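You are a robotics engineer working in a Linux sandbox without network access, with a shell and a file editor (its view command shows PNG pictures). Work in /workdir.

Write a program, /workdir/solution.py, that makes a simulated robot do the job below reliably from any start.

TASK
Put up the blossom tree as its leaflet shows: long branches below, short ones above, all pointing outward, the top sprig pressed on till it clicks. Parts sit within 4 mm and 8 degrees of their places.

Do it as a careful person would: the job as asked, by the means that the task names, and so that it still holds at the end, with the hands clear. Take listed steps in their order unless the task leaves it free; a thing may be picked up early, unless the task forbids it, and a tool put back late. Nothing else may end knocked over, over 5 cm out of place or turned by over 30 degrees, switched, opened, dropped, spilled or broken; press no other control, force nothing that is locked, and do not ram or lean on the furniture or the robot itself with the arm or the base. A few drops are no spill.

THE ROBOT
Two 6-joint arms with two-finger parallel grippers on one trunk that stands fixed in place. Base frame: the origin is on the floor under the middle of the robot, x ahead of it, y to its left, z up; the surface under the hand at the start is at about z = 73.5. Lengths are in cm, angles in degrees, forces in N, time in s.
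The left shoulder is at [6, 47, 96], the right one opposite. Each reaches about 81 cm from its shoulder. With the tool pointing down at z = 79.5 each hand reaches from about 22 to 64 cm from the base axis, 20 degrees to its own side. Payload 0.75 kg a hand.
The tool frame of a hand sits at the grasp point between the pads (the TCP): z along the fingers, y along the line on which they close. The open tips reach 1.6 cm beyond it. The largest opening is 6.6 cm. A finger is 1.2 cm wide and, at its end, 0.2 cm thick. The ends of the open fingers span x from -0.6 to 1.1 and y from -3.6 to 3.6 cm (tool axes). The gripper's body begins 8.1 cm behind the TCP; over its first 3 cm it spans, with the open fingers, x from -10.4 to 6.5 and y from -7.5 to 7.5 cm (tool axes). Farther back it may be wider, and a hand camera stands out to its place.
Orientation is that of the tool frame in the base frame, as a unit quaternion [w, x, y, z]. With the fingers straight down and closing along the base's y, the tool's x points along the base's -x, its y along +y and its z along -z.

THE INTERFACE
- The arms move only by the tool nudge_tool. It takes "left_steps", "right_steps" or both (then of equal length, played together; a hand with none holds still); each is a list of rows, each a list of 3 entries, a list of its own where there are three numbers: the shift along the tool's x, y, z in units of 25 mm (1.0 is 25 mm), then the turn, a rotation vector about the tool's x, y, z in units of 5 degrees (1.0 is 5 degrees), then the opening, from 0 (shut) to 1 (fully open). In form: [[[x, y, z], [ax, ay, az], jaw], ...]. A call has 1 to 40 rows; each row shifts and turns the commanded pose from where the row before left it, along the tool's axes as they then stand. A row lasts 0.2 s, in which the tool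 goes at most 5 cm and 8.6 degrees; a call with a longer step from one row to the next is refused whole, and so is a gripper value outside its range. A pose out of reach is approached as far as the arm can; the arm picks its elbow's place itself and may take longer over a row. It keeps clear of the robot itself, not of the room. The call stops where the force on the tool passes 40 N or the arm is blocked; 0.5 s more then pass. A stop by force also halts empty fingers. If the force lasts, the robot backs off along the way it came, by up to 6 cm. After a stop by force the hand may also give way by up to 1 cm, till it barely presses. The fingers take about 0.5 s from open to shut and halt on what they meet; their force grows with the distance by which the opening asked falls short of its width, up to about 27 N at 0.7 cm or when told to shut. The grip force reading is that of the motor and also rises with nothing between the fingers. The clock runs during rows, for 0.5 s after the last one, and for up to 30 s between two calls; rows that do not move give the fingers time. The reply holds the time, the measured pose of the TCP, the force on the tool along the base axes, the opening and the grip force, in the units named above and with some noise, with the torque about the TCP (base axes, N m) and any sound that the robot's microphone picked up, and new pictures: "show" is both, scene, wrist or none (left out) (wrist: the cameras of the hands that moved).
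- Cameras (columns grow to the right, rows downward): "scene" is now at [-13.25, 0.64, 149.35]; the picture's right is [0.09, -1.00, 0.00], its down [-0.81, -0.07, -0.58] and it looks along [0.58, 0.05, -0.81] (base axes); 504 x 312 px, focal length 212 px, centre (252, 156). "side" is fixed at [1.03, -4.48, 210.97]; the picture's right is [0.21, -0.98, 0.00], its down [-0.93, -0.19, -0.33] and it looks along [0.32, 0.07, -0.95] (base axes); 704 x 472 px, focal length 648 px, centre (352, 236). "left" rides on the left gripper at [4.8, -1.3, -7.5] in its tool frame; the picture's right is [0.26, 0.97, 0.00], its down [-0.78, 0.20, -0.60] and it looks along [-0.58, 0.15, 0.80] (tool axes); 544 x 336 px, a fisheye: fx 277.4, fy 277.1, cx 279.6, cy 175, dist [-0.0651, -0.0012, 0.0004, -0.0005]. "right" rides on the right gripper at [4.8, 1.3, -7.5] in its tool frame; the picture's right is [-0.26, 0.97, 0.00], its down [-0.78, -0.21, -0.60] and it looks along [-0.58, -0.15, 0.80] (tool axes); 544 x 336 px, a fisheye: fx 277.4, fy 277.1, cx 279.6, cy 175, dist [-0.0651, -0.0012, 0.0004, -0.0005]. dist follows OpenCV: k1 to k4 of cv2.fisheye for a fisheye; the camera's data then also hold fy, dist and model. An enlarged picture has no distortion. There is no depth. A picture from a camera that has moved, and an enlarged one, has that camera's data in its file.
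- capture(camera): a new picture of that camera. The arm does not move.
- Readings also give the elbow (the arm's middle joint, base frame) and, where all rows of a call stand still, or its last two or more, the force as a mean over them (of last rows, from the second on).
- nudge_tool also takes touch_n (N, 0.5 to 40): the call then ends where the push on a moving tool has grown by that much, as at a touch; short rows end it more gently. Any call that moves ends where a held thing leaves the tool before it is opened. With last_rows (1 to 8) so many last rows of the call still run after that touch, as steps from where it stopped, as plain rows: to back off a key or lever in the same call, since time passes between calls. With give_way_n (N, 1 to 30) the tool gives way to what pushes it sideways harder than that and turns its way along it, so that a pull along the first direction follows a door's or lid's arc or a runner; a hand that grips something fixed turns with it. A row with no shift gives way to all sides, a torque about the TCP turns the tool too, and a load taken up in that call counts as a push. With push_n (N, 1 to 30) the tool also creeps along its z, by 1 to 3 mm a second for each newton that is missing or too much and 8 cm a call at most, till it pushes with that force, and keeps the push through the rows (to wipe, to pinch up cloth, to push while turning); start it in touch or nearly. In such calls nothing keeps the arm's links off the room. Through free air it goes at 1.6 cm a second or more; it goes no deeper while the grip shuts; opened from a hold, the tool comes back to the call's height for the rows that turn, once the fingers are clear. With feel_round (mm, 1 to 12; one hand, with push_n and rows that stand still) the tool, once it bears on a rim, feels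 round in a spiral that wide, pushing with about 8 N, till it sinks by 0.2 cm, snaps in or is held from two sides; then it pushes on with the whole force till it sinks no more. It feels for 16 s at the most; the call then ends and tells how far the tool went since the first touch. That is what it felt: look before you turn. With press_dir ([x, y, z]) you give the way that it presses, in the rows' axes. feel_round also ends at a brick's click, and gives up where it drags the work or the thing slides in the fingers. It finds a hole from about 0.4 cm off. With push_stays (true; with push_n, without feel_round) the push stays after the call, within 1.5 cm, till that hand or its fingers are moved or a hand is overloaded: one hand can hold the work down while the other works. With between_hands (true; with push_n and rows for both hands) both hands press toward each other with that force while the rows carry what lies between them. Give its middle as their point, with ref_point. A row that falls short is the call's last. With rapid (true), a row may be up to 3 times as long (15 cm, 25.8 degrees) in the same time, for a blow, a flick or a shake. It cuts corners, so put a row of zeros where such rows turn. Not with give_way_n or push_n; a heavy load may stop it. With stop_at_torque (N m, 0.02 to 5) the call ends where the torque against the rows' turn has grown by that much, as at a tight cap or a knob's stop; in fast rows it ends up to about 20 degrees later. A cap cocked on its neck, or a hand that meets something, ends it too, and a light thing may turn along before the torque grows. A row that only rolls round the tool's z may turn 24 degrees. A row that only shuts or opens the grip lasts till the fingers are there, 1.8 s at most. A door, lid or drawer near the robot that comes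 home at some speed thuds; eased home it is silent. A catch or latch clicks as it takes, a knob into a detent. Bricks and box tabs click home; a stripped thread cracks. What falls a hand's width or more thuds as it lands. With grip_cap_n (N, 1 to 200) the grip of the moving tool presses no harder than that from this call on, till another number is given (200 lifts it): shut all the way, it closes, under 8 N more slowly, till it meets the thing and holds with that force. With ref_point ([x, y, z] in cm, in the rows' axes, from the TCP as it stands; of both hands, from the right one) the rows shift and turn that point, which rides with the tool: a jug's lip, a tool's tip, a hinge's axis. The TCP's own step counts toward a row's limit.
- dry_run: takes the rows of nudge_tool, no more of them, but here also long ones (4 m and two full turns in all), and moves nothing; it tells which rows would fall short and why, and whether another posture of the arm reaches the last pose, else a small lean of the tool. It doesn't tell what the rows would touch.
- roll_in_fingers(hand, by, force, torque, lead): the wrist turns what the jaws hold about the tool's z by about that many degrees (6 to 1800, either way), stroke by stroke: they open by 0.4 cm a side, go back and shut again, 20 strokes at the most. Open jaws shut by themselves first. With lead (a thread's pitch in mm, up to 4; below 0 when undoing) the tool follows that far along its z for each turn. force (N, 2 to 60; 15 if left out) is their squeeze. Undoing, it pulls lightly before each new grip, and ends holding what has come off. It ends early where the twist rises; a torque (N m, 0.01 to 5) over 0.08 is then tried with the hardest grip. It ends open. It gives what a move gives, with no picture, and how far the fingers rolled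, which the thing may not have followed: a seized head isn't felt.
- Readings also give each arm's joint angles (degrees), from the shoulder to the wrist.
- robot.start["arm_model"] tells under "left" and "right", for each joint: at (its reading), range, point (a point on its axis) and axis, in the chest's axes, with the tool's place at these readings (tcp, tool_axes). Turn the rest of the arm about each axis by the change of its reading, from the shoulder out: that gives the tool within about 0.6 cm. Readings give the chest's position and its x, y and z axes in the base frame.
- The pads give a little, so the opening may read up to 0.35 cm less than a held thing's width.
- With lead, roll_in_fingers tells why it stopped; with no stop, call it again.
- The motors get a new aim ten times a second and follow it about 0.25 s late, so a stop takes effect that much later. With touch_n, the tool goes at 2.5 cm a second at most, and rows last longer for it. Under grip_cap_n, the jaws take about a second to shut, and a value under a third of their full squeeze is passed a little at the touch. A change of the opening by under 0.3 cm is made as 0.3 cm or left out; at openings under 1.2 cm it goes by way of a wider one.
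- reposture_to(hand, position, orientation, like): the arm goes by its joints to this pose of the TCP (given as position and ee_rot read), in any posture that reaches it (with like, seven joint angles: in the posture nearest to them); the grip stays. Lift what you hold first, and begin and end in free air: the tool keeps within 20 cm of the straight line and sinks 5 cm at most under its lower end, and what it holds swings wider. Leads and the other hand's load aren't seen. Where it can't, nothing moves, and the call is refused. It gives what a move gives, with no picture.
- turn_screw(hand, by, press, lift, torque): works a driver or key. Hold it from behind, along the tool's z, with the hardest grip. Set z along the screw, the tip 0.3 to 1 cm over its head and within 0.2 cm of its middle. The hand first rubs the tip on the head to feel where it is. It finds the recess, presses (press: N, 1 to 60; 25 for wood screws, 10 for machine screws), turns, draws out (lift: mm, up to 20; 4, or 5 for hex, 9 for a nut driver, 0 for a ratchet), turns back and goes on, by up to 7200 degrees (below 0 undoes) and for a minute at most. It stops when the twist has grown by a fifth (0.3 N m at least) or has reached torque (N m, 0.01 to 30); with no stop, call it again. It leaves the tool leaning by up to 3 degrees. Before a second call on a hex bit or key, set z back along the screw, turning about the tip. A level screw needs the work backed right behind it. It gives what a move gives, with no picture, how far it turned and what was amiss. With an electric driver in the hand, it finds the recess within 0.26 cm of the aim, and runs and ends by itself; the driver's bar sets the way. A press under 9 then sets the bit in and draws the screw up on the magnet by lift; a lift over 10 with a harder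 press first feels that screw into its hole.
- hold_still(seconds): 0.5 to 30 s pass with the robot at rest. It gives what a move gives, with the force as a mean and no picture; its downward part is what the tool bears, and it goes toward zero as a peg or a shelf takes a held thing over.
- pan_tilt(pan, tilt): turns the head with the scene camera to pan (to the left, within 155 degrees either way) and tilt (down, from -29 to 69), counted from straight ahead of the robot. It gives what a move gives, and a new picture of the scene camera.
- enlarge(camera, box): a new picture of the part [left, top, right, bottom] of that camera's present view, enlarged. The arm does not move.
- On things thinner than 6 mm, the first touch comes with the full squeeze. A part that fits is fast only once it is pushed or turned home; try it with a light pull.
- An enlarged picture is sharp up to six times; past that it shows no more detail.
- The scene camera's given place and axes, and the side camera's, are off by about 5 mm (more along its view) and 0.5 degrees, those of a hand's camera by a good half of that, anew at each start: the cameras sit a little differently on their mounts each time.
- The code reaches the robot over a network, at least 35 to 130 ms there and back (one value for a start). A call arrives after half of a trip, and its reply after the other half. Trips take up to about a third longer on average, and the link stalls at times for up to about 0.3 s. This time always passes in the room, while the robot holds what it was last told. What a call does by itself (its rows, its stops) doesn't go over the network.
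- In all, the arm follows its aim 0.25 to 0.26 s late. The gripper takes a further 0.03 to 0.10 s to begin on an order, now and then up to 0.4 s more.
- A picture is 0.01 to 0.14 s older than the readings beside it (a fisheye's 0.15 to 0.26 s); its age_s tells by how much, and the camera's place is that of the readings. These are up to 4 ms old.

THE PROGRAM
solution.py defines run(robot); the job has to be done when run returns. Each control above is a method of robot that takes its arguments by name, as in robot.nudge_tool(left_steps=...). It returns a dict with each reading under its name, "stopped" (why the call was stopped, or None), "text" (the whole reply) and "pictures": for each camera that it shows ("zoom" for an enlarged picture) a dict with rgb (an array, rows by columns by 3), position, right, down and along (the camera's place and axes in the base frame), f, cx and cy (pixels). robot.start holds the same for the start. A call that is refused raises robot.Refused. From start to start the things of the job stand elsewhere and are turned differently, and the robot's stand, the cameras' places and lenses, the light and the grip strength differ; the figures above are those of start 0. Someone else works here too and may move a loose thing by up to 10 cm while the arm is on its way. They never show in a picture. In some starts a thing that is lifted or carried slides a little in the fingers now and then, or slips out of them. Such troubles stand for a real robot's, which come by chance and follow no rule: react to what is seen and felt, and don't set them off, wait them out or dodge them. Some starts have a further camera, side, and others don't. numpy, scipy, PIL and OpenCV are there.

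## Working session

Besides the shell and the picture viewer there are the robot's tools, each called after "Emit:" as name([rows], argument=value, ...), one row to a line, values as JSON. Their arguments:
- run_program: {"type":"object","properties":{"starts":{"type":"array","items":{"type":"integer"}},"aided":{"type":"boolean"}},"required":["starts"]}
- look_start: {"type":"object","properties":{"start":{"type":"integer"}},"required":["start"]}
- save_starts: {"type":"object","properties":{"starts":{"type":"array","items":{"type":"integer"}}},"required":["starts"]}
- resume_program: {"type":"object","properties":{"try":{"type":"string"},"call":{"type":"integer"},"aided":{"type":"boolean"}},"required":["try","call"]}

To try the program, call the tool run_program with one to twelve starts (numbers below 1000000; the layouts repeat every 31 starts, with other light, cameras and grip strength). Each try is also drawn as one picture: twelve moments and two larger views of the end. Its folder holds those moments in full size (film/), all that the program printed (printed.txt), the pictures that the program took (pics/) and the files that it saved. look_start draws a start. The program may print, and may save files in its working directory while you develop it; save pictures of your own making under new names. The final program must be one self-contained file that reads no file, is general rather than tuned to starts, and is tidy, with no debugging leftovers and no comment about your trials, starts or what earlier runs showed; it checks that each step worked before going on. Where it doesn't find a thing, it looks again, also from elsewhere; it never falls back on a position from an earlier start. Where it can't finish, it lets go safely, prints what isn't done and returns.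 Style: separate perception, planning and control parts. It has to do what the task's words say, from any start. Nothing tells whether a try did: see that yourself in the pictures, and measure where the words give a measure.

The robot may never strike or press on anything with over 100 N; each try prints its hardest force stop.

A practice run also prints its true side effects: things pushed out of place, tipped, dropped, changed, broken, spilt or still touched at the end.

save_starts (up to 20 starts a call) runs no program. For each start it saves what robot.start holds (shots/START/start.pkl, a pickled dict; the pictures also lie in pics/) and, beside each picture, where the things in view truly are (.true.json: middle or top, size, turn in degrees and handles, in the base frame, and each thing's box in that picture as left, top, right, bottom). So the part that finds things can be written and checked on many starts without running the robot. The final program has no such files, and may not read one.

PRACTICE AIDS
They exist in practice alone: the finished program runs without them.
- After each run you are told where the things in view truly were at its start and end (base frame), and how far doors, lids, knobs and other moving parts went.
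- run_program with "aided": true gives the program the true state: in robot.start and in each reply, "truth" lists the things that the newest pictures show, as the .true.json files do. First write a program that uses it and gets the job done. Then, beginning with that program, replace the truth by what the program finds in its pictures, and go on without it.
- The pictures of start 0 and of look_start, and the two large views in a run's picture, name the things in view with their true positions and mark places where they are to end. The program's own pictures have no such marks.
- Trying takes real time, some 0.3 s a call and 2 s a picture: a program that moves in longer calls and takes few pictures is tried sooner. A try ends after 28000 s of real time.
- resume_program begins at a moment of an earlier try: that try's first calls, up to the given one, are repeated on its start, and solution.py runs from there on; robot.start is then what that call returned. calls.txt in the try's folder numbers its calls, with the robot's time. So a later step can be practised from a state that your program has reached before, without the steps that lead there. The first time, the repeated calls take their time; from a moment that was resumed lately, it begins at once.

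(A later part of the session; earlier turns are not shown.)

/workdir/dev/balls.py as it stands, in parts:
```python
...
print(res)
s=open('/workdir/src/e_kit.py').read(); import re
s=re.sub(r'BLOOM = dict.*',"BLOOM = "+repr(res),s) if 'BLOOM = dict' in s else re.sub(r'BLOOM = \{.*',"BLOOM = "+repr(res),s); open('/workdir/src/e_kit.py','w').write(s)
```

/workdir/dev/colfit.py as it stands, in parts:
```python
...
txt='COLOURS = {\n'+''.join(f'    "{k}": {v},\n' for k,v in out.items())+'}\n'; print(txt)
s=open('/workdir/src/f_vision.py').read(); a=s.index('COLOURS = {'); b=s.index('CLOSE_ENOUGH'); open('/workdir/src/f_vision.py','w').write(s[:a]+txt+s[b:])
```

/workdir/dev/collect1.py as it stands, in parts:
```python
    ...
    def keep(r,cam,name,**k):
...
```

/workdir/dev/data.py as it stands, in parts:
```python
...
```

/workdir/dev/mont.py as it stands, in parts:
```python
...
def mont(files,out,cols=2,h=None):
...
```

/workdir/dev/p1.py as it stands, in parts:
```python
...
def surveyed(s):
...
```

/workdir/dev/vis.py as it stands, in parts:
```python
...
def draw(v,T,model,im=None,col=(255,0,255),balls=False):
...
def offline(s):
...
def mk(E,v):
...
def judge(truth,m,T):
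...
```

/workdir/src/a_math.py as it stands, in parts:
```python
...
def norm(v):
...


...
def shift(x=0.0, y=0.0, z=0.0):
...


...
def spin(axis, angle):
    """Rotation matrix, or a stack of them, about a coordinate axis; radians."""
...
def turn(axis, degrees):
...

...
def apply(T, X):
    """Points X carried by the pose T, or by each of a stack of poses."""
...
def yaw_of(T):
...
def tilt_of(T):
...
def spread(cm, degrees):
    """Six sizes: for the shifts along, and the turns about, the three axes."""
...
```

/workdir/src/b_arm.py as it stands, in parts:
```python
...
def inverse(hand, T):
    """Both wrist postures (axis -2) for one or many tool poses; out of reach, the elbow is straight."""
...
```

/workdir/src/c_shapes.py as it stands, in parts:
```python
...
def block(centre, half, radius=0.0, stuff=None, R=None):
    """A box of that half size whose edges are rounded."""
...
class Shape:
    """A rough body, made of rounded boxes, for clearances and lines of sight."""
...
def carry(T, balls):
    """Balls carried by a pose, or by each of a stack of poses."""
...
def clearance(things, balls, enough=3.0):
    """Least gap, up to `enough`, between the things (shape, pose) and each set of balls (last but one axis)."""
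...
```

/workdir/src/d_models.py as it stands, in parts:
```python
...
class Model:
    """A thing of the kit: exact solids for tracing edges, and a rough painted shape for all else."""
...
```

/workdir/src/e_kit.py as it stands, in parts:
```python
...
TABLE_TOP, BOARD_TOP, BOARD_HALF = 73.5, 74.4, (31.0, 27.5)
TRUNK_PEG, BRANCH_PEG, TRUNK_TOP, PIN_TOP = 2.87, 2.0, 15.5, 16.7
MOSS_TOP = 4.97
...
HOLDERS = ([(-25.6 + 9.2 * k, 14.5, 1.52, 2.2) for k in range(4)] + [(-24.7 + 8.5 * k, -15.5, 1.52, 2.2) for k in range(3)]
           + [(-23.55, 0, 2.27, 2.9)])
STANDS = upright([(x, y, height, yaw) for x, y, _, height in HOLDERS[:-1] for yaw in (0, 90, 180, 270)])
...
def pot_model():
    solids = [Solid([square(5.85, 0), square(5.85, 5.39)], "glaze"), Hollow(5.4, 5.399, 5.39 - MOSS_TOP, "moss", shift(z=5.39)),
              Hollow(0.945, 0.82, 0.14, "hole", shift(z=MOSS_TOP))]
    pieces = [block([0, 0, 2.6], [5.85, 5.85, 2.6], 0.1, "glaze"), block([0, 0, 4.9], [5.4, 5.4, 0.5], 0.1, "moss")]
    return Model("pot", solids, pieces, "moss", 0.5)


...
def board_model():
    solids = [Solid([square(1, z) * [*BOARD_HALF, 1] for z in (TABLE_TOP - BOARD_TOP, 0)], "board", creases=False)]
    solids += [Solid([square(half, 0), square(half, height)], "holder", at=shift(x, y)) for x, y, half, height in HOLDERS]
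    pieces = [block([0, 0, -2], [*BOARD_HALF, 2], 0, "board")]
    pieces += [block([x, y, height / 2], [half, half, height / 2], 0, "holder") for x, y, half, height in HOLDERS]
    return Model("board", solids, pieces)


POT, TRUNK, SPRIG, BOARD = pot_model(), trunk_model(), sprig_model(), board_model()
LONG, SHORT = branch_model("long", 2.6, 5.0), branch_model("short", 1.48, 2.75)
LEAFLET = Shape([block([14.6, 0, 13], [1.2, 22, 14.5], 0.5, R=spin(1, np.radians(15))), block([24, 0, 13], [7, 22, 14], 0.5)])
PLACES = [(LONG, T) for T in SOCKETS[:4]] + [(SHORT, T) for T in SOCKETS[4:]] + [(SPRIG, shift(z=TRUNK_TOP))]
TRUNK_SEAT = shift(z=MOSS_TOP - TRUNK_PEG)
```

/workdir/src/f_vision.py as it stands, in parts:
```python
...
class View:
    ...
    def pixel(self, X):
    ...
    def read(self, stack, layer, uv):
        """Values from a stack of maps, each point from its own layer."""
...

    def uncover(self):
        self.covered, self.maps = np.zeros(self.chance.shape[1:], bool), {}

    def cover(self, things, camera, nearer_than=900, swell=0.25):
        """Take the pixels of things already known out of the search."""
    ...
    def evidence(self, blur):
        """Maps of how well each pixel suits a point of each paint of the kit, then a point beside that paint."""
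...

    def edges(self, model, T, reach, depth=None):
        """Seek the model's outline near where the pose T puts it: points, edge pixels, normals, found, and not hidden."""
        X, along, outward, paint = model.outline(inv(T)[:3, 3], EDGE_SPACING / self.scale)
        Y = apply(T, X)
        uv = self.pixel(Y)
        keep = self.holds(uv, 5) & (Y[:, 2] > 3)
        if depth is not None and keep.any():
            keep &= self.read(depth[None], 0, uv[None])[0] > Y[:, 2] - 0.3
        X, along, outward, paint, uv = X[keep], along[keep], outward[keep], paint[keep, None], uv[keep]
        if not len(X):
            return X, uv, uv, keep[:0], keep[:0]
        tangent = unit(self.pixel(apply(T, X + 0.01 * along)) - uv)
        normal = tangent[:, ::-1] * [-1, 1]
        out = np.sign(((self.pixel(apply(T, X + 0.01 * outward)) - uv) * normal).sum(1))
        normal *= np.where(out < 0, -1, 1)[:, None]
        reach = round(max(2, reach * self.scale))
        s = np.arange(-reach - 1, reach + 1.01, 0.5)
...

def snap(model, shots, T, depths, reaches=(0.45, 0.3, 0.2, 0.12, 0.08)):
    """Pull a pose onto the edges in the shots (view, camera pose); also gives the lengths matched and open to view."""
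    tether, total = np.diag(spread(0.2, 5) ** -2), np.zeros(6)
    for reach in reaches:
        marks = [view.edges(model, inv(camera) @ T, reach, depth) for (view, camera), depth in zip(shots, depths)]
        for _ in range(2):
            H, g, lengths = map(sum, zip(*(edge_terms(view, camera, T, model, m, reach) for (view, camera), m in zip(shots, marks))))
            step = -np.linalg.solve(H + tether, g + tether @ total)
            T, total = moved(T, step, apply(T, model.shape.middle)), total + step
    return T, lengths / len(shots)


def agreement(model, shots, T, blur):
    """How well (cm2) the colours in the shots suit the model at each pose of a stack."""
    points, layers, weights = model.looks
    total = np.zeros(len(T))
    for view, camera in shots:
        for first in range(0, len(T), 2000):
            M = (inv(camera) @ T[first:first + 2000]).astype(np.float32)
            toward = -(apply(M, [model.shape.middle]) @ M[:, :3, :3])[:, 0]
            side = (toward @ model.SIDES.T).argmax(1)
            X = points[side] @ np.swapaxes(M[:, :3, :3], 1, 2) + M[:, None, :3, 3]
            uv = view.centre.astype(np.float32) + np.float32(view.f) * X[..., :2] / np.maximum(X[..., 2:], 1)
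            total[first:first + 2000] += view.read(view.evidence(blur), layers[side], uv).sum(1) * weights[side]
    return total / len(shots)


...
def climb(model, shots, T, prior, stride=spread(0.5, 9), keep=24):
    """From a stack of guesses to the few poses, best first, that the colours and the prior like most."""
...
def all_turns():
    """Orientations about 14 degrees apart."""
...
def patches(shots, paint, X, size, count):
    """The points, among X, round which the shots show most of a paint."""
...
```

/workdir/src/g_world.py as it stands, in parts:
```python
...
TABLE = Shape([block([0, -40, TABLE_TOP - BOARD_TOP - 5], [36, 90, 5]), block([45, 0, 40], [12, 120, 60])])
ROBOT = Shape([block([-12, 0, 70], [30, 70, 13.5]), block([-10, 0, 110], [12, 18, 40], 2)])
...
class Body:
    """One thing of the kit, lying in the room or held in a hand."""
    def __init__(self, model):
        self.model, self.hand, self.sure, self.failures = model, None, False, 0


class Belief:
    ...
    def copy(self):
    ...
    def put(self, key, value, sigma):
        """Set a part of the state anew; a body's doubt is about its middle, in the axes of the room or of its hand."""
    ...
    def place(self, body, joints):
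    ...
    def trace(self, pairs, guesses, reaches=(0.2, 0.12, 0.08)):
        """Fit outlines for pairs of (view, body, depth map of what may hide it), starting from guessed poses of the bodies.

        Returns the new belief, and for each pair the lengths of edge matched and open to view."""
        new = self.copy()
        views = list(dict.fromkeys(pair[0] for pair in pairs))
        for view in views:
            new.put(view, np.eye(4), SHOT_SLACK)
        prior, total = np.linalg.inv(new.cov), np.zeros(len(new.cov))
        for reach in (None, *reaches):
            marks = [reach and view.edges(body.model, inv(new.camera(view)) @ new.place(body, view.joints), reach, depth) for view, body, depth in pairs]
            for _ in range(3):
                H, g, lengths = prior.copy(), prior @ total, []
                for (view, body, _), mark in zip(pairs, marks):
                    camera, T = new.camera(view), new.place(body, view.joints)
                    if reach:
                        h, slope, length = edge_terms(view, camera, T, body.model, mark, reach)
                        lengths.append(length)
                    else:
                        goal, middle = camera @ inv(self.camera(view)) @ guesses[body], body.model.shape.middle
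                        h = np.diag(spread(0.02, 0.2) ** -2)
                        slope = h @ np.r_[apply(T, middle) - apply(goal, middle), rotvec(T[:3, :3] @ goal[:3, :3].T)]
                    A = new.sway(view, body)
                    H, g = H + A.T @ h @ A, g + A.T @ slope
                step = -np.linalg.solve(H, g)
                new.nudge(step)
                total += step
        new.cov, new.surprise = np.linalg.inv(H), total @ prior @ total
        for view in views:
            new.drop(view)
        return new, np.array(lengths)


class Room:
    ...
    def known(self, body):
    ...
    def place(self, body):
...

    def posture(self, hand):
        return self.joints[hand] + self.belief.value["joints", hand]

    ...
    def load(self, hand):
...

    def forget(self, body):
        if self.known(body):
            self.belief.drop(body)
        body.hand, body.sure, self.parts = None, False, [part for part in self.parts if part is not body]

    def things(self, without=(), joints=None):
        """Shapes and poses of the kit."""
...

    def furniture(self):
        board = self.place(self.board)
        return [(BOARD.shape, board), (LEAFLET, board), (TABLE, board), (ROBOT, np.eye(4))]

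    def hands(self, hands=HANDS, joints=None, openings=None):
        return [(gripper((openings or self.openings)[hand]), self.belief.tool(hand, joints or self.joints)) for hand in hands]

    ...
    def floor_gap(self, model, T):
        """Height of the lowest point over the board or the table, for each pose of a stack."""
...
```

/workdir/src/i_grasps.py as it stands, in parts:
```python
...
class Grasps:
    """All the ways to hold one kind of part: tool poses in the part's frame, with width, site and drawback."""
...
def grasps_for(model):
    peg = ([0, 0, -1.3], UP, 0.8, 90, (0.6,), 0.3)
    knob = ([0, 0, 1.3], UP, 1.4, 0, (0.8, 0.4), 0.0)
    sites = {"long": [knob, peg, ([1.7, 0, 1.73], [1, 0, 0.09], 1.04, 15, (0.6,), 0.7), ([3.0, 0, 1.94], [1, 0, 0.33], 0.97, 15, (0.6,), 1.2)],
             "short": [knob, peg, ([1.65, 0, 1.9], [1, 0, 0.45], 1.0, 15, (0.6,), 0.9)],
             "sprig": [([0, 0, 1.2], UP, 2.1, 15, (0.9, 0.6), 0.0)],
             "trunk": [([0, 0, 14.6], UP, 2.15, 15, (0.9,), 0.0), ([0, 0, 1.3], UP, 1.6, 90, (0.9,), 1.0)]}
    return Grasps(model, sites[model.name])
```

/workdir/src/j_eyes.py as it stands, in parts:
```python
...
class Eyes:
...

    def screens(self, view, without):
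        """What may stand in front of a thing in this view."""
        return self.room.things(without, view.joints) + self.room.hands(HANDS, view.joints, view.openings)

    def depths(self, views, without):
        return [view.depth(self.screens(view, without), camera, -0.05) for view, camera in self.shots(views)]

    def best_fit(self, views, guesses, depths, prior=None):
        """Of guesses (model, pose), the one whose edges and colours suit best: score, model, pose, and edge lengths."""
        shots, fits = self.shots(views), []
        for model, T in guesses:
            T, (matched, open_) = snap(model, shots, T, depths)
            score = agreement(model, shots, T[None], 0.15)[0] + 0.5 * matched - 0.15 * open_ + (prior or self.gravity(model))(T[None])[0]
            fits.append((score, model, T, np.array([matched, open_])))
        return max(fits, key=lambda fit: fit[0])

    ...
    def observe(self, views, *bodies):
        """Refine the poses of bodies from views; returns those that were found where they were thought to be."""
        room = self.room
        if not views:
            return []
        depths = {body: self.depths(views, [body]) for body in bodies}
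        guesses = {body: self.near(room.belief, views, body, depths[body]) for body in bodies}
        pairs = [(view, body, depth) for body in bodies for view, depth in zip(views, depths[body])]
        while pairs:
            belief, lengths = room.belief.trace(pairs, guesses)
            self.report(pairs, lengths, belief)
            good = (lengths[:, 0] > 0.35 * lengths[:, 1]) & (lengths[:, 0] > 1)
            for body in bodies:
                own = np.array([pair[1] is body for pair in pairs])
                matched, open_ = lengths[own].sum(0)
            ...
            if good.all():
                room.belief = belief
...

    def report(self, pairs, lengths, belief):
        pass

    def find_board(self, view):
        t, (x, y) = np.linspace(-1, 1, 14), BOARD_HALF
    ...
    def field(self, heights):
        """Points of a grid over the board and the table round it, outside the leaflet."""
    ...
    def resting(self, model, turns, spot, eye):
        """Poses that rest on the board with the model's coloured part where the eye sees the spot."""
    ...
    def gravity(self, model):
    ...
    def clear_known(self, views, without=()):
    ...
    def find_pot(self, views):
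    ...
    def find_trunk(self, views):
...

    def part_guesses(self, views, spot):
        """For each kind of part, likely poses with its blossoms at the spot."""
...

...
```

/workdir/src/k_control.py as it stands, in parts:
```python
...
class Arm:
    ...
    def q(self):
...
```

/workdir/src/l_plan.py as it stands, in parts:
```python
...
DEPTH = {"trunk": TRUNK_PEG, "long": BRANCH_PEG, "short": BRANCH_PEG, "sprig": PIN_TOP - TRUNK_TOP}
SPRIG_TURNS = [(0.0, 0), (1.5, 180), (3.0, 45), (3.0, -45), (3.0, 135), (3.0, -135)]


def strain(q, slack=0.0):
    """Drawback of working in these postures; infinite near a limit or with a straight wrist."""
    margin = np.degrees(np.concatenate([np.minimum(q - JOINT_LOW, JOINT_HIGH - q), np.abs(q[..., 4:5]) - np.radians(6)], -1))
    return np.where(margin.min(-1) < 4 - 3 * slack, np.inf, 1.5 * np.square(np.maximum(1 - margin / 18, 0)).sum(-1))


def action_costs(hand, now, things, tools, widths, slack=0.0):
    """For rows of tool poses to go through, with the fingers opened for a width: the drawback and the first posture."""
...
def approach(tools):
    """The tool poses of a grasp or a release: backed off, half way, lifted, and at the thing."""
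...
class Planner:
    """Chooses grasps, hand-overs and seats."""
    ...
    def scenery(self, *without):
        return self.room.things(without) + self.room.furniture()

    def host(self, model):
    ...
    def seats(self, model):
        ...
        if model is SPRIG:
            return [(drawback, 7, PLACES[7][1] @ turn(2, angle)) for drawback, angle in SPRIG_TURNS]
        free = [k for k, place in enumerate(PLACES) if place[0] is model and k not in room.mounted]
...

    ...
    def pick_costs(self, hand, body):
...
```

View /tmp/s13.png

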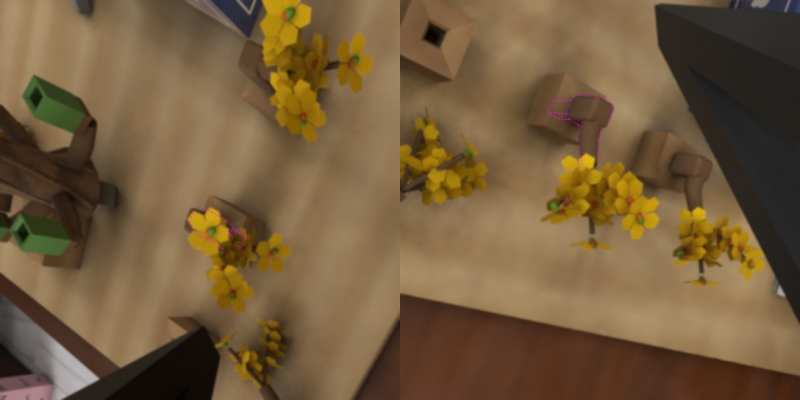

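View /tmp/s17.png

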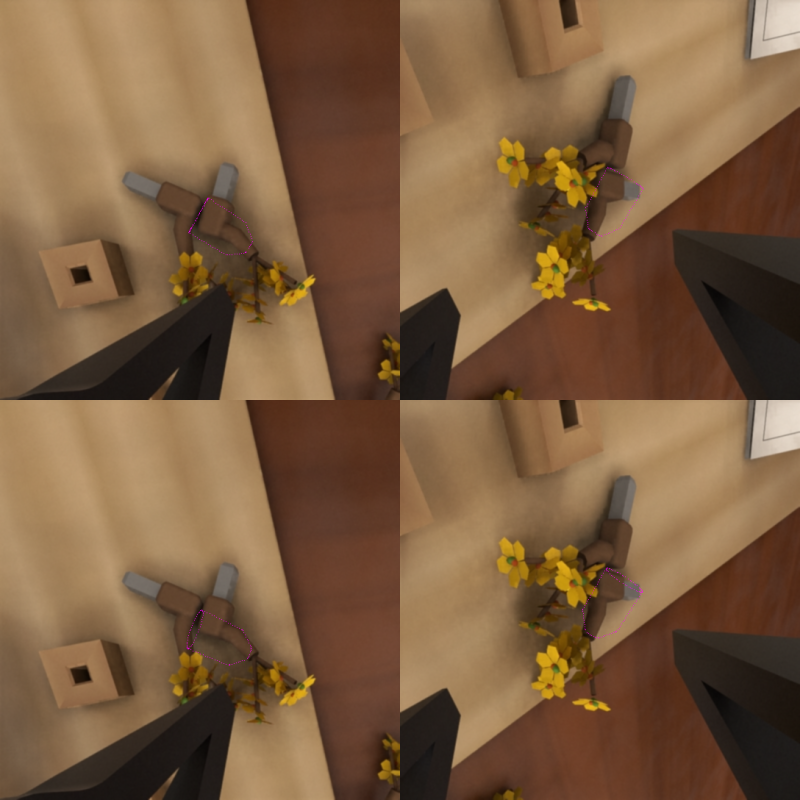

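```bash
cd /workdir; cat > /tmp/ed.py <<'E'
import re
def sub(f,a,b,n=1):
    s=open(f).read(); assert s.count(a)>=1,(f,a); assert n==0 or s.count(a)==n,(f,a,s.count(a)); open(f,'w').write(s.replace(a,b))
def between(f,a,b,new):
    s=open(f).read(); i=s.index(a); j=s.index(b,i) if b else len(s); open(f,'w').write(s[:i]+new+s[j:])
E
cp /tmp/ed.py dev/ed.py; cat > /tmp/e1.py <<'E'
from ed import *
f='src/e_kit.py'
sub(f,'''    pieces = [block([0, 0, 2.6], [5.85, 5.85, 2.6], 0.1, "glaze"), block([0, 0, 4.9], [5.4, 5.4, 0.5], 0.1, "moss")]
''','''    pieces = [block([0, 0, 2.2], [5.85, 5.85, 2.2], 0.1, "glaze"), block([0, 0, MOSS_TOP - 0.5], [5.4, 5.4, 0.5], 0.1, "moss")]
    pieces += [block(spin(2, a) @ [5.6, 0, 4.7], [0.25, 5.85, 0.7], 0.1, "glaze", spin(2, a)) for a in np.arange(4) * np.pi / 2]
''')
sub(f,'''    pieces = [block([0, 0, -2], [*BOARD_HALF, 2], 0, "board")]
    pieces += [block([x, y, height / 2], [half, half, height / 2], 0, "holder") for x, y, half, height in HOLDERS]
    return Model("board", solids, pieces)
''','''    return Model("board", solids, [block([0, 0, -2], [*BOARD_HALF, 2], 0, "board")])
''')
sub(f,'''LEAFLET = Shape''','''BLOCKS = Shape([block([x, y, height / 2], [half, half, height / 2]) for x, y, half, height in HOLDERS])
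LEAFLET = Shape''')
f='src/f_vision.py'
sub(f,'''    def uncover(self):''','''    def screen(self, things, camera):
        """A test of which points, in the camera's frame, lie behind or inside the things."""
        depth = self.depth(things, camera, -0.05)[None]

        def hides(Y):
            inside = clearance(things, np.c_[apply(camera, Y), np.zeros(len(Y))][:, None], 0.0) < -0.15
            return inside | (self.read(depth, 0, self.pixel(Y)[None])[0] < Y[:, 2] - 0.3)
        return hides

    def uncover(self):''')
sub(f,'def edges(self, model, T, reach, depth=None):','def edges(self, model, T, reach, hides=None):')
sub(f,'''        if depth is not None and keep.any():
            keep &= self.read(depth[None], 0, uv[None])[0] > Y[:, 2] - 0.3
''','''        if hides and keep.any():
            keep &= ~hides(Y)
''')
sub(f,'def snap(model, shots, T, depths,','def snap(model, shots, T, screens,')
sub(f,'reach, depth) for (view, camera), depth in zip(shots, depths)]','reach, hides) for (view, camera), hides in zip(shots, screens)]')
f='src/g_world.py'
sub(f,'self.model, self.hand, self.sure, self.failures = model, None, False, 0','self.model, self.hand, self.sure = model, None, False')
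sub(f,'(view, body, depth map of what may hide it)','(view, body, test of what hides it)')
sub(f,'reach, depth) for view, body, depth in pairs]','reach, hides) for view, body, hides in pairs]')
sub(f,'new.cov, new.surprise = np.linalg.inv(H), total @ prior @ total','new.cov = np.linalg.inv(H)')
sub(f,'return [(BOARD.shape, board), (LEAFLET, board)','return [(BOARD.shape, board), (BLOCKS, board), (LEAFLET, board)')
sub(f,'''    def posture(self, hand):''','''    def middle(self, body):
        return apply(self.place(body), body.model.shape.middle)

    def posture(self, hand):''')
sub(f,'''    def forget(self, body):''','''    def loose(self):
        return [part for part in self.parts if part.hand is None]

    def add(self, model, T, sigma):
        self.parts.append(Body(model))
        self.belief.put(self.parts[-1], T, sigma)
        return self.parts[-1]

    def forget(self, body):''')
f='src/j_eyes.py'
between(f,'    def screens(self, view, without):','    def best_fit','''    def fronts(self, view, without):
        """What may stand in front of a thing in this view."""
        return self.room.things(without, view.joints) + self.room.hands(HANDS, view.joints, view.openings)

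    def screens(self, views, without):
        return [view.screen(self.fronts(view, without) + [(BLOCKS, self.room.place(self.room.board))], camera) for view, camera in self.shots(views)]

''')
s=open(f).read().replace('self.screens(view,','self.fronts(view,').replace('self.depths(','self.screens(').replace('depths','screens').replace('(view, body, depth) for body in bodies for view, depth in','(view, body, hides) for body in bodies for view, hides in')
s=s.replace('            self.report(pairs, lengths, belief)\n','').replace('    def report(self, pairs, lengths, belief):\n        pass\n\n','')
open(f,'w').write(s)
between(f,'    def part_guesses(self',None,'''    def hanging(self, point, spot):
        """Poses in all orientations with a point of the thing at the spot."""
        poses = all_turns().copy()
        poses[:, :3, 3] = spot - apply(poses, [point])[:, 0]
        return poses

    def blossom_guesses(self, shots, spot):
        """For each kind of part, likely poses with its blossoms at the spot."""
        guesses, stands = [], self.room.place(self.room.board) @ STANDS
        for model in (LONG, SHORT, SPRIG):
            poses = self.hanging(model.heart, spot) if len(shots) > 1 else self.resting(model, all_turns(), spot, shots[0][1][:3, 3])
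            guesses += [(model, T) for T in climb(model, shots, poses, self.gravity(model))[0][:3]]
            if model is not SPRIG:
                score = agreement(model, shots, stands, 0.4) - 99 * (np.linalg.norm(apply(stands, [model.heart])[:, 0] - spot, axis=1) > 8)
                guesses += [(model, stands[score.argmax()])] * int(score.max() > 0)
        return guesses

    def peg_guesses(self, shots, spot):
        poses = self.hanging([0, 0, -BRANCH_PEG / 2], spot)
        return [(model, T) for model in (LONG, SHORT) for T in climb(model, shots, poses, self.gravity(model), spread(0.2, 9))[0][:2]]

    def find_parts(self, views, centre=None, radius=7.5):
        """Find the loose parts anew: all from one far view, or those round a point from close views.

        Returns the parts whose edges the close views bear out."""
        room, shots, close = self.room, self.shots(views), centre is not None
        old = [(part, room.place(part)) for part in room.loose() if not close or norm(room.middle(part) - centre) < radius]
        X = self.field(np.arange(-0.5, 9, 0.5) if close else [2])
        X = X[np.linalg.norm((X - centre)[:, :2], axis=1) < radius] if close else X
        lots, found = [[(part.model, T)] for part, T in old], []
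        for part, _ in old:
            room.forget(part)
        for _ in range(2):
            self.clear_known(views)
            lots += [self.blossom_guesses(shots, spot) for spot in patches(shots, "bloom", X, 1.5, 3 if close else 12)]
            lots += [self.peg_guesses(shots, spot) for spot in patches(shots, "peg", X, 0.35, 2 * close)]
            screens = self.screens(views, [])
            for _, model, T, _ in sorted((self.best_fit(views, lot, screens) for lot in lots), key=lambda fit: -fit[0]):
                if agreement(model, shots, T[None], 0.15)[0] > 1.5 and clearance(room.things(), carry(T, model.shape.balls), 0) > -0.9:
                    found.append(room.add(model, T, spread(0.4, 6)))
                    for view, camera in shots:
                        view.cover([(model.shape, T)], camera)
            lots = []
        for part, T in old:
            if agreement(part.model, shots, T[None], 0.15)[0] > -1 and clearance(room.things(), carry(T, part.model.shape.balls), 0) > -0.5:
                room.add(part.model, T, spread(0.4, 6))
        for part in found:
            part.sure = close and bool(self.observe(views, part))
        return [part for part in found if part.sure]
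''')
E
dev/py /tmp/e1.py; cat > dev/s8.py <<'E'
# survey, calibrate and identify on the recorded starts; saves the poses for the planner
from vis import *
import pickle
for s in map(int,sys.argv[1:]):
    D,E,R=offline(s); S=D['S']; park=dict(R.joints); E.find_board(S); E.find_pot([S])
    while not R.known(R.trunk): E.find_trunk([S])
    E.find_parts([S]); t=time.time(); txt=''; n0=sum(judge(D['truth'],b.model,R.place(b))[0] for b in R.parts),len(R.parts)
    for h in HANDS:
        for nm,b in (('trunk',R.trunk),('pot',R.pot)):
            for v in D['V']:
                if v['cam']==h and nm in v['name']: txt+=f"{len(E.observe([mk(E,v)],b))}"
    print('start',s,n0,txt); t=time.time(); ims=[]
    for tr in D['truth']:
        c=np.array(tr['centre']); vs=[v for v in D['V'] if norm(v['centre']-c)<.1 and ('branch' in v['name'] or 'sprig' in v['name'])]
        V=[mk(E,v) for v in [v for v in vs if v['cam']==vs[0]['cam']][:2]]
        if not V: continue
        ok=E.find_parts(V,c); b=min(R.parts,key=lambda b:norm(R.middle(b)-c)); good,line=judge(D['truth'],b.model,R.place(b))
        wrong=[x for x in ok if not judge(D['truth'],x.model,R.place(x))[0]]
        if not(b in ok and good) or wrong:
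            print('  ',b in ok,good,line,'wrong',len(wrong))
            for v in V:
                im=None
                for x in R.parts: im=draw(v,inv(R.belief.camera(v))@R.place(x),x.model,im,(255,0,255) if x in ok else (255,255,0))
                ims.append(im)
    print('   floor',np.array([R.floor_gap(b.model,R.place(b)) for b in R.parts]),sum(judge(D['truth'],b.model,R.place(b))[0] for b in R.parts),round(time.time()-t,1))
    if ims: mont(ims,f'/tmp/s{s}.png',2,400)
    pickle.dump(([(b.model.name,R.place(b)) for b in [R.board,R.pot,R.trunk]+R.parts],park),open(f'/workdir/dev/room{s}.pkl','wb'))
E
(dev/py dev/s8.py 13 19 10 17 > /tmp/a.txt 2>&1 &  dev/py dev/s8.py 4 12 16 > /tmp/b.txt 2>&1; wait); cat /tmp/a.txt /tmp/b.txt
```

```text
Traceback (most recent call last):
  File "/workdir/dev/s8.py", line 11, in <module>
    if v['cam']==h and nm in v['name']: txt+=f"{len(E.observe([mk(E,v)],b))}"
                                                    ~~~~~~~~~^^^^^^^^^^^^^
  File "/workdir/src/j_eyes.py", line 113, in observe
    screens = {body: self.screens(views, [body]) for body in bodies}
                     ~~~~~~~~~~~~^^^^^^^^^^^^^^^
  File "/workdir/src/j_eyes.py", line 75, in screens
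    return [view.screen(self.fronts(view, without) + [(BLOCKS, self.room.place(self.room.board))], camera) for view, camera in self.shots(views)]
            ~~~~~~~~~~~^^^^^^^^^^^^^^^^^^^^^^^^^^^^^^^^^^^^^^^^^^^^^^^^^^^^^^^^^^^^^^^^^^^^^^^^^^^^^^^^^^^
  File "/workdir/src/f_vision.py", line 97, in screen
    depth = self.depth(things, camera, -0.05)[None]
            ~~~~~~~~~~^^^^^^^^^^^^^^^^^^^^^^^
  File "/workdir/src/f_vision.py", line 92, in depth
    cv2.circle(depth, spot, int((radius + swell) * self.f / z * self.shrink), z, -1)
    ~~~~~~~~~~^^^^^^^^^^^^^^^^^^^^^^^^^^^^^^^^^^^^^^^^^^^^^^^^^^^^^^^^^^^^^^^^^^^^^^
cv2.error: OpenCV(4.12.0) /io/opencv/modules/imgproc/src/drawing.cpp:1912: error: (-215:Assertion failed) radius >= 0 && thickness <= MAX_THICKNESS && 0 <= shift && shift <= XY_SHIFT in function 'circle'

Traceback (most recent call last):
  File "/workdir/dev/s8.py", line 11, in <module>
    if v['cam']==h and nm in v['name']: txt+=f"{len(E.observe([mk(E,v)],b))}"
                                                    ~~~~~~~~~^^^^^^^^^^^^^
  File "/workdir/src/j_eyes.py", line 113, in observe
    screens = {body: self.screens(views, [body]) for body in bodies}
                     ~~~~~~~~~~~~^^^^^^^^^^^^^^^
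  File "/workdir/src/j_eyes.py", line 75, in screens
    return [view.screen(self.fronts(view, without) + [(BLOCKS, self.room.place(self.room.board))], camera) for view, camera in self.shots(views)]
            ~~~~~~~~~~~^^^^^^^^^^^^^^^^^^^^^^^^^^^^^^^^^^^^^^^^^^^^^^^^^^^^^^^^^^^^^^^^^^^^^^^^^^^^^^^^^^^
  File "/workdir/src/f_vision.py", line 97, in screen
    depth = self.depth(things, camera, -0.05)[None]
            ~~~~~~~~~~^^^^^^^^^^^^^^^^^^^^^^^
  File "/workdir/src/f_vision.py", line 92, in depth
    cv2.circle(depth, spot, int((radius + swell) * self.f / z * self.shrink), z, -1)
    ~~~~~~~~~~^^^^^^^^^^^^^^^^^^^^^^^^^^^^^^^^^^^^^^^^^^^^^^^^^^^^^^^^^^^^^^^^^^^^^^
cv2.error: OpenCV(4.12.0) /io/opencv/modules/imgproc/src/drawing.cpp:1912: error: (-215:Assertion failed) radius >= 0 && thickness <= MAX_THICKNESS && 0 <= shift && shift <= XY_SHIFT in function 'circle'
```

```bash
cd /workdir; sed -i 's/int((radius + swell) \* self.f/int(max(radius + swell, 0) * self.f/' src/f_vision.py; (dev/py dev/s8.py 13 19 10 17 > /tmp/a.txt 2>&1 &  dev/py dev/s8.py 4 12 16 > /tmp/b.txt 2>&1; wait); cat /tmp/a.txt /tmp/b.txt | cut -c1-200 | tail -50
```

```text
start 13 (np.int64(7), 8) 1111111111
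   floor [-0.23  0.01 -0.04 -0.13 -0.06  0.06  0.35  0.32 -0.21] 8 19.6
start 19 (np.int64(5), 8) 1111111111
   floor [ 0.2  -0.03  0.35  0.33  0.11  0.13  0.07 -0.26] 8 23.7
start 10 (np.int64(7), 8) 0111101111
   floor [-0.06 -0.06  0.27  0.19 -0.2   0.17 -0.09 -0.08] 8 22.9
start 17 (8, 8) 1111111111
   floor [-0.18 -0.2  -0.18  0.09 -0.14 -0.17 -0.16 -0.24] 8 23.6
start 4 (np.int64(7), 8) 11111111
   floor [-0.14  0.39  0.41  0.51  0.22 -0.12  0.2  -0.09  0.26 -0.07] 8 20.9
start 12 (8, 8) 1111111111
   False True short [ 43.92 -12.94  76.45] e0.5 127,13|short 127,13.0 wrong 0
   floor [-0.09  0.32  0.28  0.28 -0.07  0.28 -0.12 -0.3 ] 7 20.9
start 16 (np.int64(6), 8) 1111111111
   floor [ 0.27 -0.19 -0.   -0.07 -0.06 -0.07  0.01 -0.32] 8 22.0
```

```bash
cd /workdir; cat > /tmp/t.py <<'E'
from vis import *
import pickle
for s in (13,4,12):
    L,_=pickle.load(open(f'/workdir/dev/room{s}.pkl','rb')); D=load(s)
    for n,T in L[3:]:
        ok,line=judge(D['truth'],{m.name:m for m in (LONG,SHORT,SPRIG)}[n],T)
        if not ok: print(s,line)
E
dev/py /tmp/t.py
```

```text
13 long [25.23 11.1  77.83] e12.1 83,-85|long  28,-119.0
4 long [ 30.54 -19.75  78.68] e11.2 92,-171|short 44,41.0
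4 short [ 82.19 -27.07  78.38] e9.5 90,-124|short 121,105.0
12 short [ 48.87 -18.76  78.64] e3.0 77,-77|short 87,-46.0
```

View /tmp/s12.png

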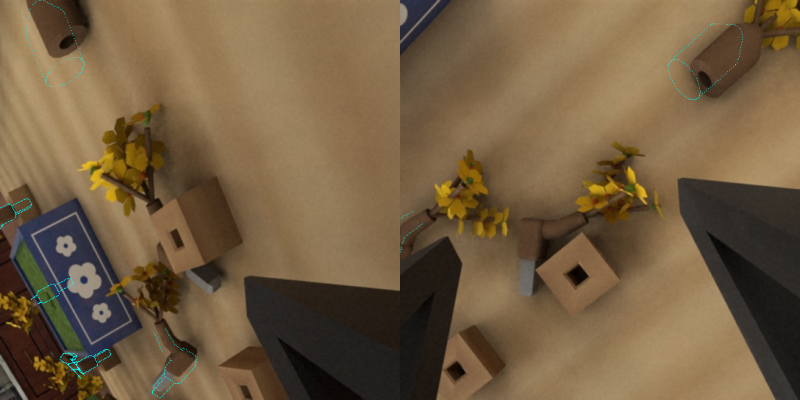

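```bash
cd /workdir; cat > /tmp/e1.py <<'E'
from ed import *
f='src/f_vision.py'
sub(f,'def agreement(model, shots, T, blur):\n    """How well (cm2) the colours in the shots suit the model at each pose of a stack."""',
 'def agreement(model, shots, T, blur, paint=None):\n    """How well (cm2) the colours in the shots, or just one, suit the model at each pose of a stack."""')
sub(f,'''            total[first:first + 2000] += view.read(view.evidence(blur), layers[side], uv).sum(1) * weights[side]''',
'''            counted = True if paint is None else layers[side] == PAINTS.index(paint)
            total[first:first + 2000] += (view.read(view.evidence(blur), layers[side], uv) * counted).sum(1) * weights[side]''')
f='src/j_eyes.py'
sub(f,'''                if agreement(model, shots, T[None], 0.15)[0] > 1.5 and clearance(room.things(), carry(T, model.shape.balls), 0) > -0.9:''',
'''                whole, blossoms = (agreement(model, shots, T[None], 0.15, paint)[0] for paint in (None, "bloom"))
                if whole > 1.5 and blossoms > 0.3 and clearance(room.things(), carry(T, model.shape.balls), 0) > -0.9:''')
E
dev/py /tmp/e1.py; (dev/py dev/s8.py 13 19 10 17 > /tmp/a.txt 2>&1 &  dev/py dev/s8.py 4 12 16 > /tmp/b.txt 2>&1; wait); cat /tmp/a.txt /tmp/b.txt | cut -c1-200 | tail -50
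cat > dev/p2.py <<'E'
from p1 import *
for s in map(int,sys.argv[1:]):
    R=surveyed(s); P=Planner(R); R.belief.value[R.trunk]=R.place(R.pot)@TRUNK_SEAT; print('start',s)
    for b in R.parts:
        g=grasps_for(b.model); c=np.array([P.pick_costs(h,b)[0] for h in HANDS]); T=R.place(b)
        if c.min()<1.5: continue
        def n(things): return '/'.join(str(sum(np.isfinite(action_costs(h,R.posture(h),things,approach(T@g.tool),g.width)[0][g.site==k]).sum() for h in HANDS)) for k in range(g.site.max()+1))
        F=R.furniture()
        print(f'  {b.model.name} {R.middle(b).round()} tilt {tilt_of(T):.0f} yaw {yaw_of(T):.0f} best {c.min():.1f} d {min(norm((T[:3,3]-SHOULDER[h])[:2]) for h in HANDS):.0f} free {n([])} floor {n([F[0],F[3]])} +holders {n([F[0],F[3],F[1]])} +leaflet {n(F)} +tree {n(F+R.things(R.parts))} all {n(F+R.things([b]))}')
E
dev/py dev/p2.py 13 19 10 17 4 12 16
```

```text
start 13 (np.int64(7), 8) 1111111111
   floor [-0.23 -0.04 -0.13 -0.05  0.06  0.39  0.32 -0.2 ] 8 20.7
start 19 (np.int64(4), 7) 1111111111
   floor [ 0.2  -0.03  0.37  0.22  0.06  0.13  0.05 -0.32] 8 23.1
start 10 (7, 7) 0111101111
   floor [-0.06 -0.06  0.27  0.19 -0.19  0.18 -0.1  -0.12] 8 23.2
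start 17 (8, 8) 1111111111
   floor [-0.19 -0.21 -0.18  0.07 -0.15 -0.17 -0.16 -0.21] 8 25.2
start 4 (np.int64(7), 8) 11111111
   floor [-0.14  0.39  0.41  0.51  0.22  0.2  -0.1  -0.13] 8 21.9
start 12 (8, 8) 1111111111
   False True short [ 50.32 -18.99  76.08] e0.5 88,-45|short 87,-46.0 wrong 0
   floor [-0.12  0.32  0.28  0.27 -0.09 -0.07 -0.13 -0.3 ] 8 21.5
start 16 (np.int64(5), 8) 0111101111
   False False long [50.72 26.22 79.55] e6.3 42,-89|long  53,-36.0 wrong 0
   floor [ 0.27 -0.04 -0.11  0.01 -0.02 -0.06  0.02 -0.21] 7 24.6
start 13
  long [64. 25. 76.] tilt 78 yaw 126 best inf d 65 free 0/0/22/20 floor 0/0/0/0 +holders 0/0/0/0 +leaflet 0/0/0/0 +tree 0/0/0/0 all 0/0/0/0
start 19
  long [64. 13. 79.] tilt 2 yaw 92 best inf d 70 free 0/0/6/6 floor 0/0/4/4 +holders 0/0/2/4 +leaflet 0/0/2/4 +tree 0/0/2/4 all 0/0/0/0
  sprig [ 48. -18.  75.] tilt 92 yaw -148 best inf d 52 free 176 floor 4 +holders 0 +leaflet 0 +tree 0 all 0
start 10
  sprig [ 53. -11.  76.] tilt 92 yaw -116 best 2.2 d 61 free 84 floor 4 +holders 4 +leaflet 4 +tree 4 all 4
start 17
  short [ 52. -27.  76.] tilt 88 yaw -117 best 1.8 d 54 free 6/8/24 floor 0/0/4 +holders 0/0/4 +leaflet 0/0/4 +tree 0/0/4 all 0/0/2
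  short [ 53. -22.  76.] tilt 87 yaw 147 best inf d 56 free 2/4/18 floor 0/0/4 +holders 0/0/4 +leaflet 0/0/4 +tree 0/0/4 all 0/0/0
  sprig [47.  8. 76.] tilt 92 yaw -98 best 2.1 d 59 free 84 floor 4 +holders 4 +leaflet 4 +tree 2 all 2
start 4
  long [60. 12. 79.] tilt 2 yaw 91 best inf d 67 free 0/0/16/12 floor 0/0/12/8 +holders 0/0/8/6 +leaflet 0/0/8/6 +tree 0/0/8/6 all 0/0/0/0
  long [69. 12. 79.] tilt 1 yaw 91 best inf d 75 free 0/0/0/0 floor 0/0/0/0 +holders 0/0/0/0 +leaflet 0/0/0/0 +tree 0/0/0/0 all 0/0/0/0
  short [ 77. -33.  76.] tilt 121 yaw 105 best inf d 71 free 0/2/0 floor 0/2/0 +holders 0/2/0 +leaflet 0/2/0 +tree 0/0/0 all 0/0/0
start 12
  short [ 50. -19.  76.] tilt 88 yaw -45 best inf d 50 free 4/13/50 floor 0/0/10 +holders 0/0/0 +leaflet 0/0/0 +tree 0/0/0 all 0/0/0
  short [ 52. -40.  75.] tilt 87 yaw -55 best 1.7 d 43 free 0/12/62 floor 0/0/8 +holders 0/0/8 +leaflet 0/0/8 +tree 0/0/8 all 0/0/8
  sprig [ 63. -17.  75.] tilt 92 yaw -88 best 2.1 d 61 free 120 floor 4 +holders 4 +leaflet 4 +tree 4 all 2
start 16
```

```bash
cd /workdir; cat > /tmp/e1.py <<'E'
from ed import *
f='src/i_grasps.py'
between(f,'    sites = {"long"','    return Grasps(','''    sites = {"long": [knob, peg, ([1.7, 0, 1.73], [1, 0, 0.09], 1.04, 15, (0.6,), 0.7), ([3.0, 0, 1.94], [1, 0, 0.33], 0.97, 15, (0.55,), 1.2)],
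             "short": [knob, peg, ([1.65, 0, 1.9], [1, 0, 0.45], 1.0, 15, (0.6, 0.35), 0.9)],
             "sprig": [([0, 0, 1.2], UP, 2.1, 15, (0.9, 0.55), 0.0)],
             "trunk": [([0, 0, 14.6], UP, 2.15, 15, (0.9,), 0.0), ([0, 0, 1.3], UP, 1.6, 90, (0.9,), 1.0)]}
''')
f='src/l_plan.py'
sub(f,'np.abs(q[..., 4:5]) - np.radians(6)]','np.abs(q[..., 4:5]) - np.radians(3)]')
sub(f,'''SPRIG_TURNS = [(0.0, 0), (1.5, 180), (3.0, 45), (3.0, -45), (3.0, 135), (3.0, -135)]\n''','')
sub(f,'[(drawback, 7, PLACES[7][1] @ turn(2, angle)) for drawback, angle in SPRIG_TURNS]','[(0.4 * bool(angle), 7, PLACES[7][1] @ turn(2, angle)) for angle in range(0, 360, 18)]')
sub(f,'''        return self.room.things(without) + self.room.furniture()
''','''        """All but the arms; the fingertips may brush the board."""
        return self.room.things(without) + self.room.furniture(sunk=0.3)
''')
f='src/g_world.py'
between(f,'    def furniture(self):','    def hands(','''    def furniture(self, sunk=0.0):
        board = self.place(self.board)
        return [(BOARD.shape, board @ shift(z=-sunk)), (TABLE, board @ shift(z=-sunk)), (BLOCKS, board), (LEAFLET, board), (ROBOT, np.eye(4))]

''')
E
dev/py /tmp/e1.py; sed -i 's/F\[0\],F\[3\],F\[1\]/F[0],F[1],F[2]/; s/F\[0\],F\[3\]/F[0],F[1]/' dev/p2.py; dev/py dev/p2.py 13 19 10 17 4 12 16;  dev/py dev/p1.py 0 13 19 10 17 4 12 16 | grep -E "start|inf|no |sprig"
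```

```text
start 13
  long [64. 25. 76.] tilt 78 yaw 126 best 2.1 d 65 free 0/0/22/20 floor 0/0/0/2 +holders 0/0/0/2 +leaflet 0/0/0/2 +tree 0/0/0/2 all 0/0/0/2
start 19
  long [64. 13. 79.] tilt 2 yaw 92 best inf d 70 free 0/0/6/6 floor 0/0/4/4 +holders 0/0/2/4 +leaflet 0/0/2/4 +tree 0/0/2/4 all 0/0/0/0
  sprig [ 48. -18.  75.] tilt 92 yaw -148 best inf d 52 free 180 floor 6 +holders 0 +leaflet 0 +tree 0 all 0
start 10
start 17
  short [ 53. -22.  76.] tilt 87 yaw 147 best inf d 56 free 2/4/38 floor 0/0/14 +holders 0/0/14 +leaflet 0/0/14 +tree 0/0/14 all 0/0/0
start 4
  long [60. 12. 79.] tilt 2 yaw 91 best inf d 67 free 0/0/16/12 floor 0/0/12/8 +holders 0/0/8/6 +leaflet 0/0/8/6 +tree 0/0/8/6 all 0/0/0/0
  long [69. 12. 79.] tilt 1 yaw 91 best inf d 75 free 0/0/0/0 floor 0/0/0/0 +holders 0/0/0/0 +leaflet 0/0/0/0 +tree 0/0/0/0 all 0/0/0/0
  short [ 77. -33.  76.] tilt 121 yaw 105 best inf d 71 free 0/2/0 floor 0/2/0 +holders 0/2/0 +leaflet 0/2/0 +tree 0/0/0 all 0/0/0
start 12
  short [ 50. -19.  76.] tilt 88 yaw -45 best inf d 50 free 4/13/100 floor 0/0/30 +holders 0/0/0 +leaflet 0/0/0 +tree 0/0/0 all 0/0/0
start 16
start 13 [77, 68]Traceback (most recent call last):
  File "/workdir/dev/p1.py", line 24, in <module>
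    c=P.best_pick(bodies,ahead)
  File "/workdir/src/l_plan.py", line 101, in best_pick
    cost = cost + np.minimum(onward, 25) + 2 * body.failures + RANDOM.uniform(0, 0.01 + body.failures, len(cost))
                                               ^^^^^^^^^^^^^
AttributeError: 'Body' object has no attribute 'failures'
```

```bash
cd /workdir; cat > /tmp/t.py <<'E'
from p1 import *
R=surveyed(4); b=max([b for b in R.parts if b.model is LONG],key=lambda b:R.middle(b)[0]); T=R.place(b); print(T[:3,3],R.place(R.board)[:3,3]); g=grasps_for(LONG)
tools=T@g.tool; q=inverse('left',tools); w=np.linalg.norm(tools[:,:3,3]-WRIST_TO_TCP*tools[:,:3,2]-SHOULDER['left'],axis=1)
for k in np.argsort(w)[:40:2]: print(g.site[k],round(w[k],1),tools[k,:3,2],tools[k,:3,1],np.degrees(q[k,0]).round())
E
dev/py /tmp/t.py
```

```text
[69.07  7.01 76.91] [67.38 -7.87 74.4 ]
3 54.2 [ 0.87 -0.46 -0.14] [-0.    0.29 -0.96] [  31.   68.   64. -174.   34. -109.]
2 54.8 [ 0.85 -0.47 -0.25] [ 0.26 -0.06  0.96] [  32.   67.   62. -173.   24.   88.]
3 55.3 [ 0.85 -0.53  0.07] [ 0.25  0.28 -0.92] [  30.   75.   59.  177.   48. -110.]
2 55.4 [ 0.88 -0.48 -0.03] [-0.    0.06 -1.  ] [  32.   73.   59. -175.   40.  -97.]
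3 55.6 [ 0.97 -0.23 -0.07] [-0.    0.29 -0.96] [  37.   72.   58. -143.   42. -134.]
3 55.9 [ 0.94 -0.16 -0.31] [ 0.26 -0.27  0.93] [  38.   67.   57. -115.   30.   25.]
2 56.1 [ 0.94 -0.23 -0.27] [ 0.26 -0.06  0.96] [  38.   69.   56. -125.   29.   46.]
2 56.7 [ 0.97 -0.24 -0.02] [-0.    0.06 -1.  ] [  38.   76.   52. -144.   43. -121.]
3 56.9 [ 0.94 -0.3   0.17] [ 0.25  0.28 -0.92] [  35.   80.   51. -159.   54. -126.]
2 57.0 [ 0.84 -0.21 -0.5 ] [ 0.5  -0.05  0.86] [ 37.  66.  51. -76.  20.   2.]
2 57.3 [ 0.85 -0.5   0.19] [-0.26 -0.07  0.96] [  32.   82.   49. -179.   52.   78.]
3 57.6 [ 0.84 -0.09 -0.54] [-0.5   0.24 -0.83] [ 38.  67.  47. -66.  29. 161.]
3 57.8 [ 0.76 -0.59  0.27] [ 0.5   0.26 -0.83] [  28.   85.   46.  168.   58. -111.]
3 58.8 [1.   0.02 0.  ] [-0.    0.29 -0.96] [  42.   82.   39. -119.   51. -155.]
2 58.8 [ 0.94 -0.26  0.23] [ 0.26  0.07 -0.96] [  37.   87.   39. -153.   54. -119.]
3 59.0 [ 0.96  0.09 -0.25] [ 0.26 -0.27  0.93] [ 42.  78.  37. -94.  46.   4.]
2 59.1 [ 0.97  0.03 -0.26] [-0.26  0.06 -0.96] [  42.   78.   37.  -94.   43. -164.]
2 59.4 [ 0.69 -0.2  -0.7 ] [-0.71  0.03 -0.71] [ 35.  70.  34. -24.  34. 133.]
3 59.5 [ 0.84 -0.37  0.39] [ 0.5   0.26 -0.83] [  33.   93.   33. -170.   60. -124.]
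2 59.7 [1.   0.02 0.  ] [ 0.   -0.06  1.  ] [  43.   86.   31. -115.   50.   33.]
```

```bash
cd /workdir; cat > /tmp/t.py <<'E'
import pickle
r=pickle.load(open('/workdir/shots/0/start.pkl','rb'))
m=r['arm_model']['left']
for k,v in (m.items() if isinstance(m,dict) else enumerate(m)): print(k,v)
E
dev/py /tmp/t.py | cut -c1-1200
```

```text
at [49.84, 6.2, 0.0, 75.45, 0.06, 99.5, 49.67]
range [[-175.0, 175.0], [-104.0, 70.0], [0.0, 0.0], [2.0, 178.0], [-175.0, 175.0], [-105.0, 126.0], [-175.0, 175.0]]
point [[6.0, 47.0, -4.8], [6.0, 47.0, 0.0], [6.0, 47.0, 0.0], [11.91, 40.0, 29.18], [24.67, 24.88, 32.09], [31.05, 17.32, 33.54], [30.91, 17.47, 23.07]]
axis [[0.0, 0.0, -1.0], [0.7642, 0.6449, 0.0], [0.0, 0.0, 0.0], [0.7642, 0.6449, 0.0], [-0.6381, 0.7561, -0.1452], [0.7643, 0.6448, -0.0011], [0.0138, -0.0147, 0.9998]]
slides [False, False, False, False, False, False, False]
tcp [30.78, 17.61, 13.57]
tool_axes [[-0.9999, 0.0022, 0.0131], [0.0024, 0.9999, 0.0147], [-0.013, 0.0147, -0.9998]]
```

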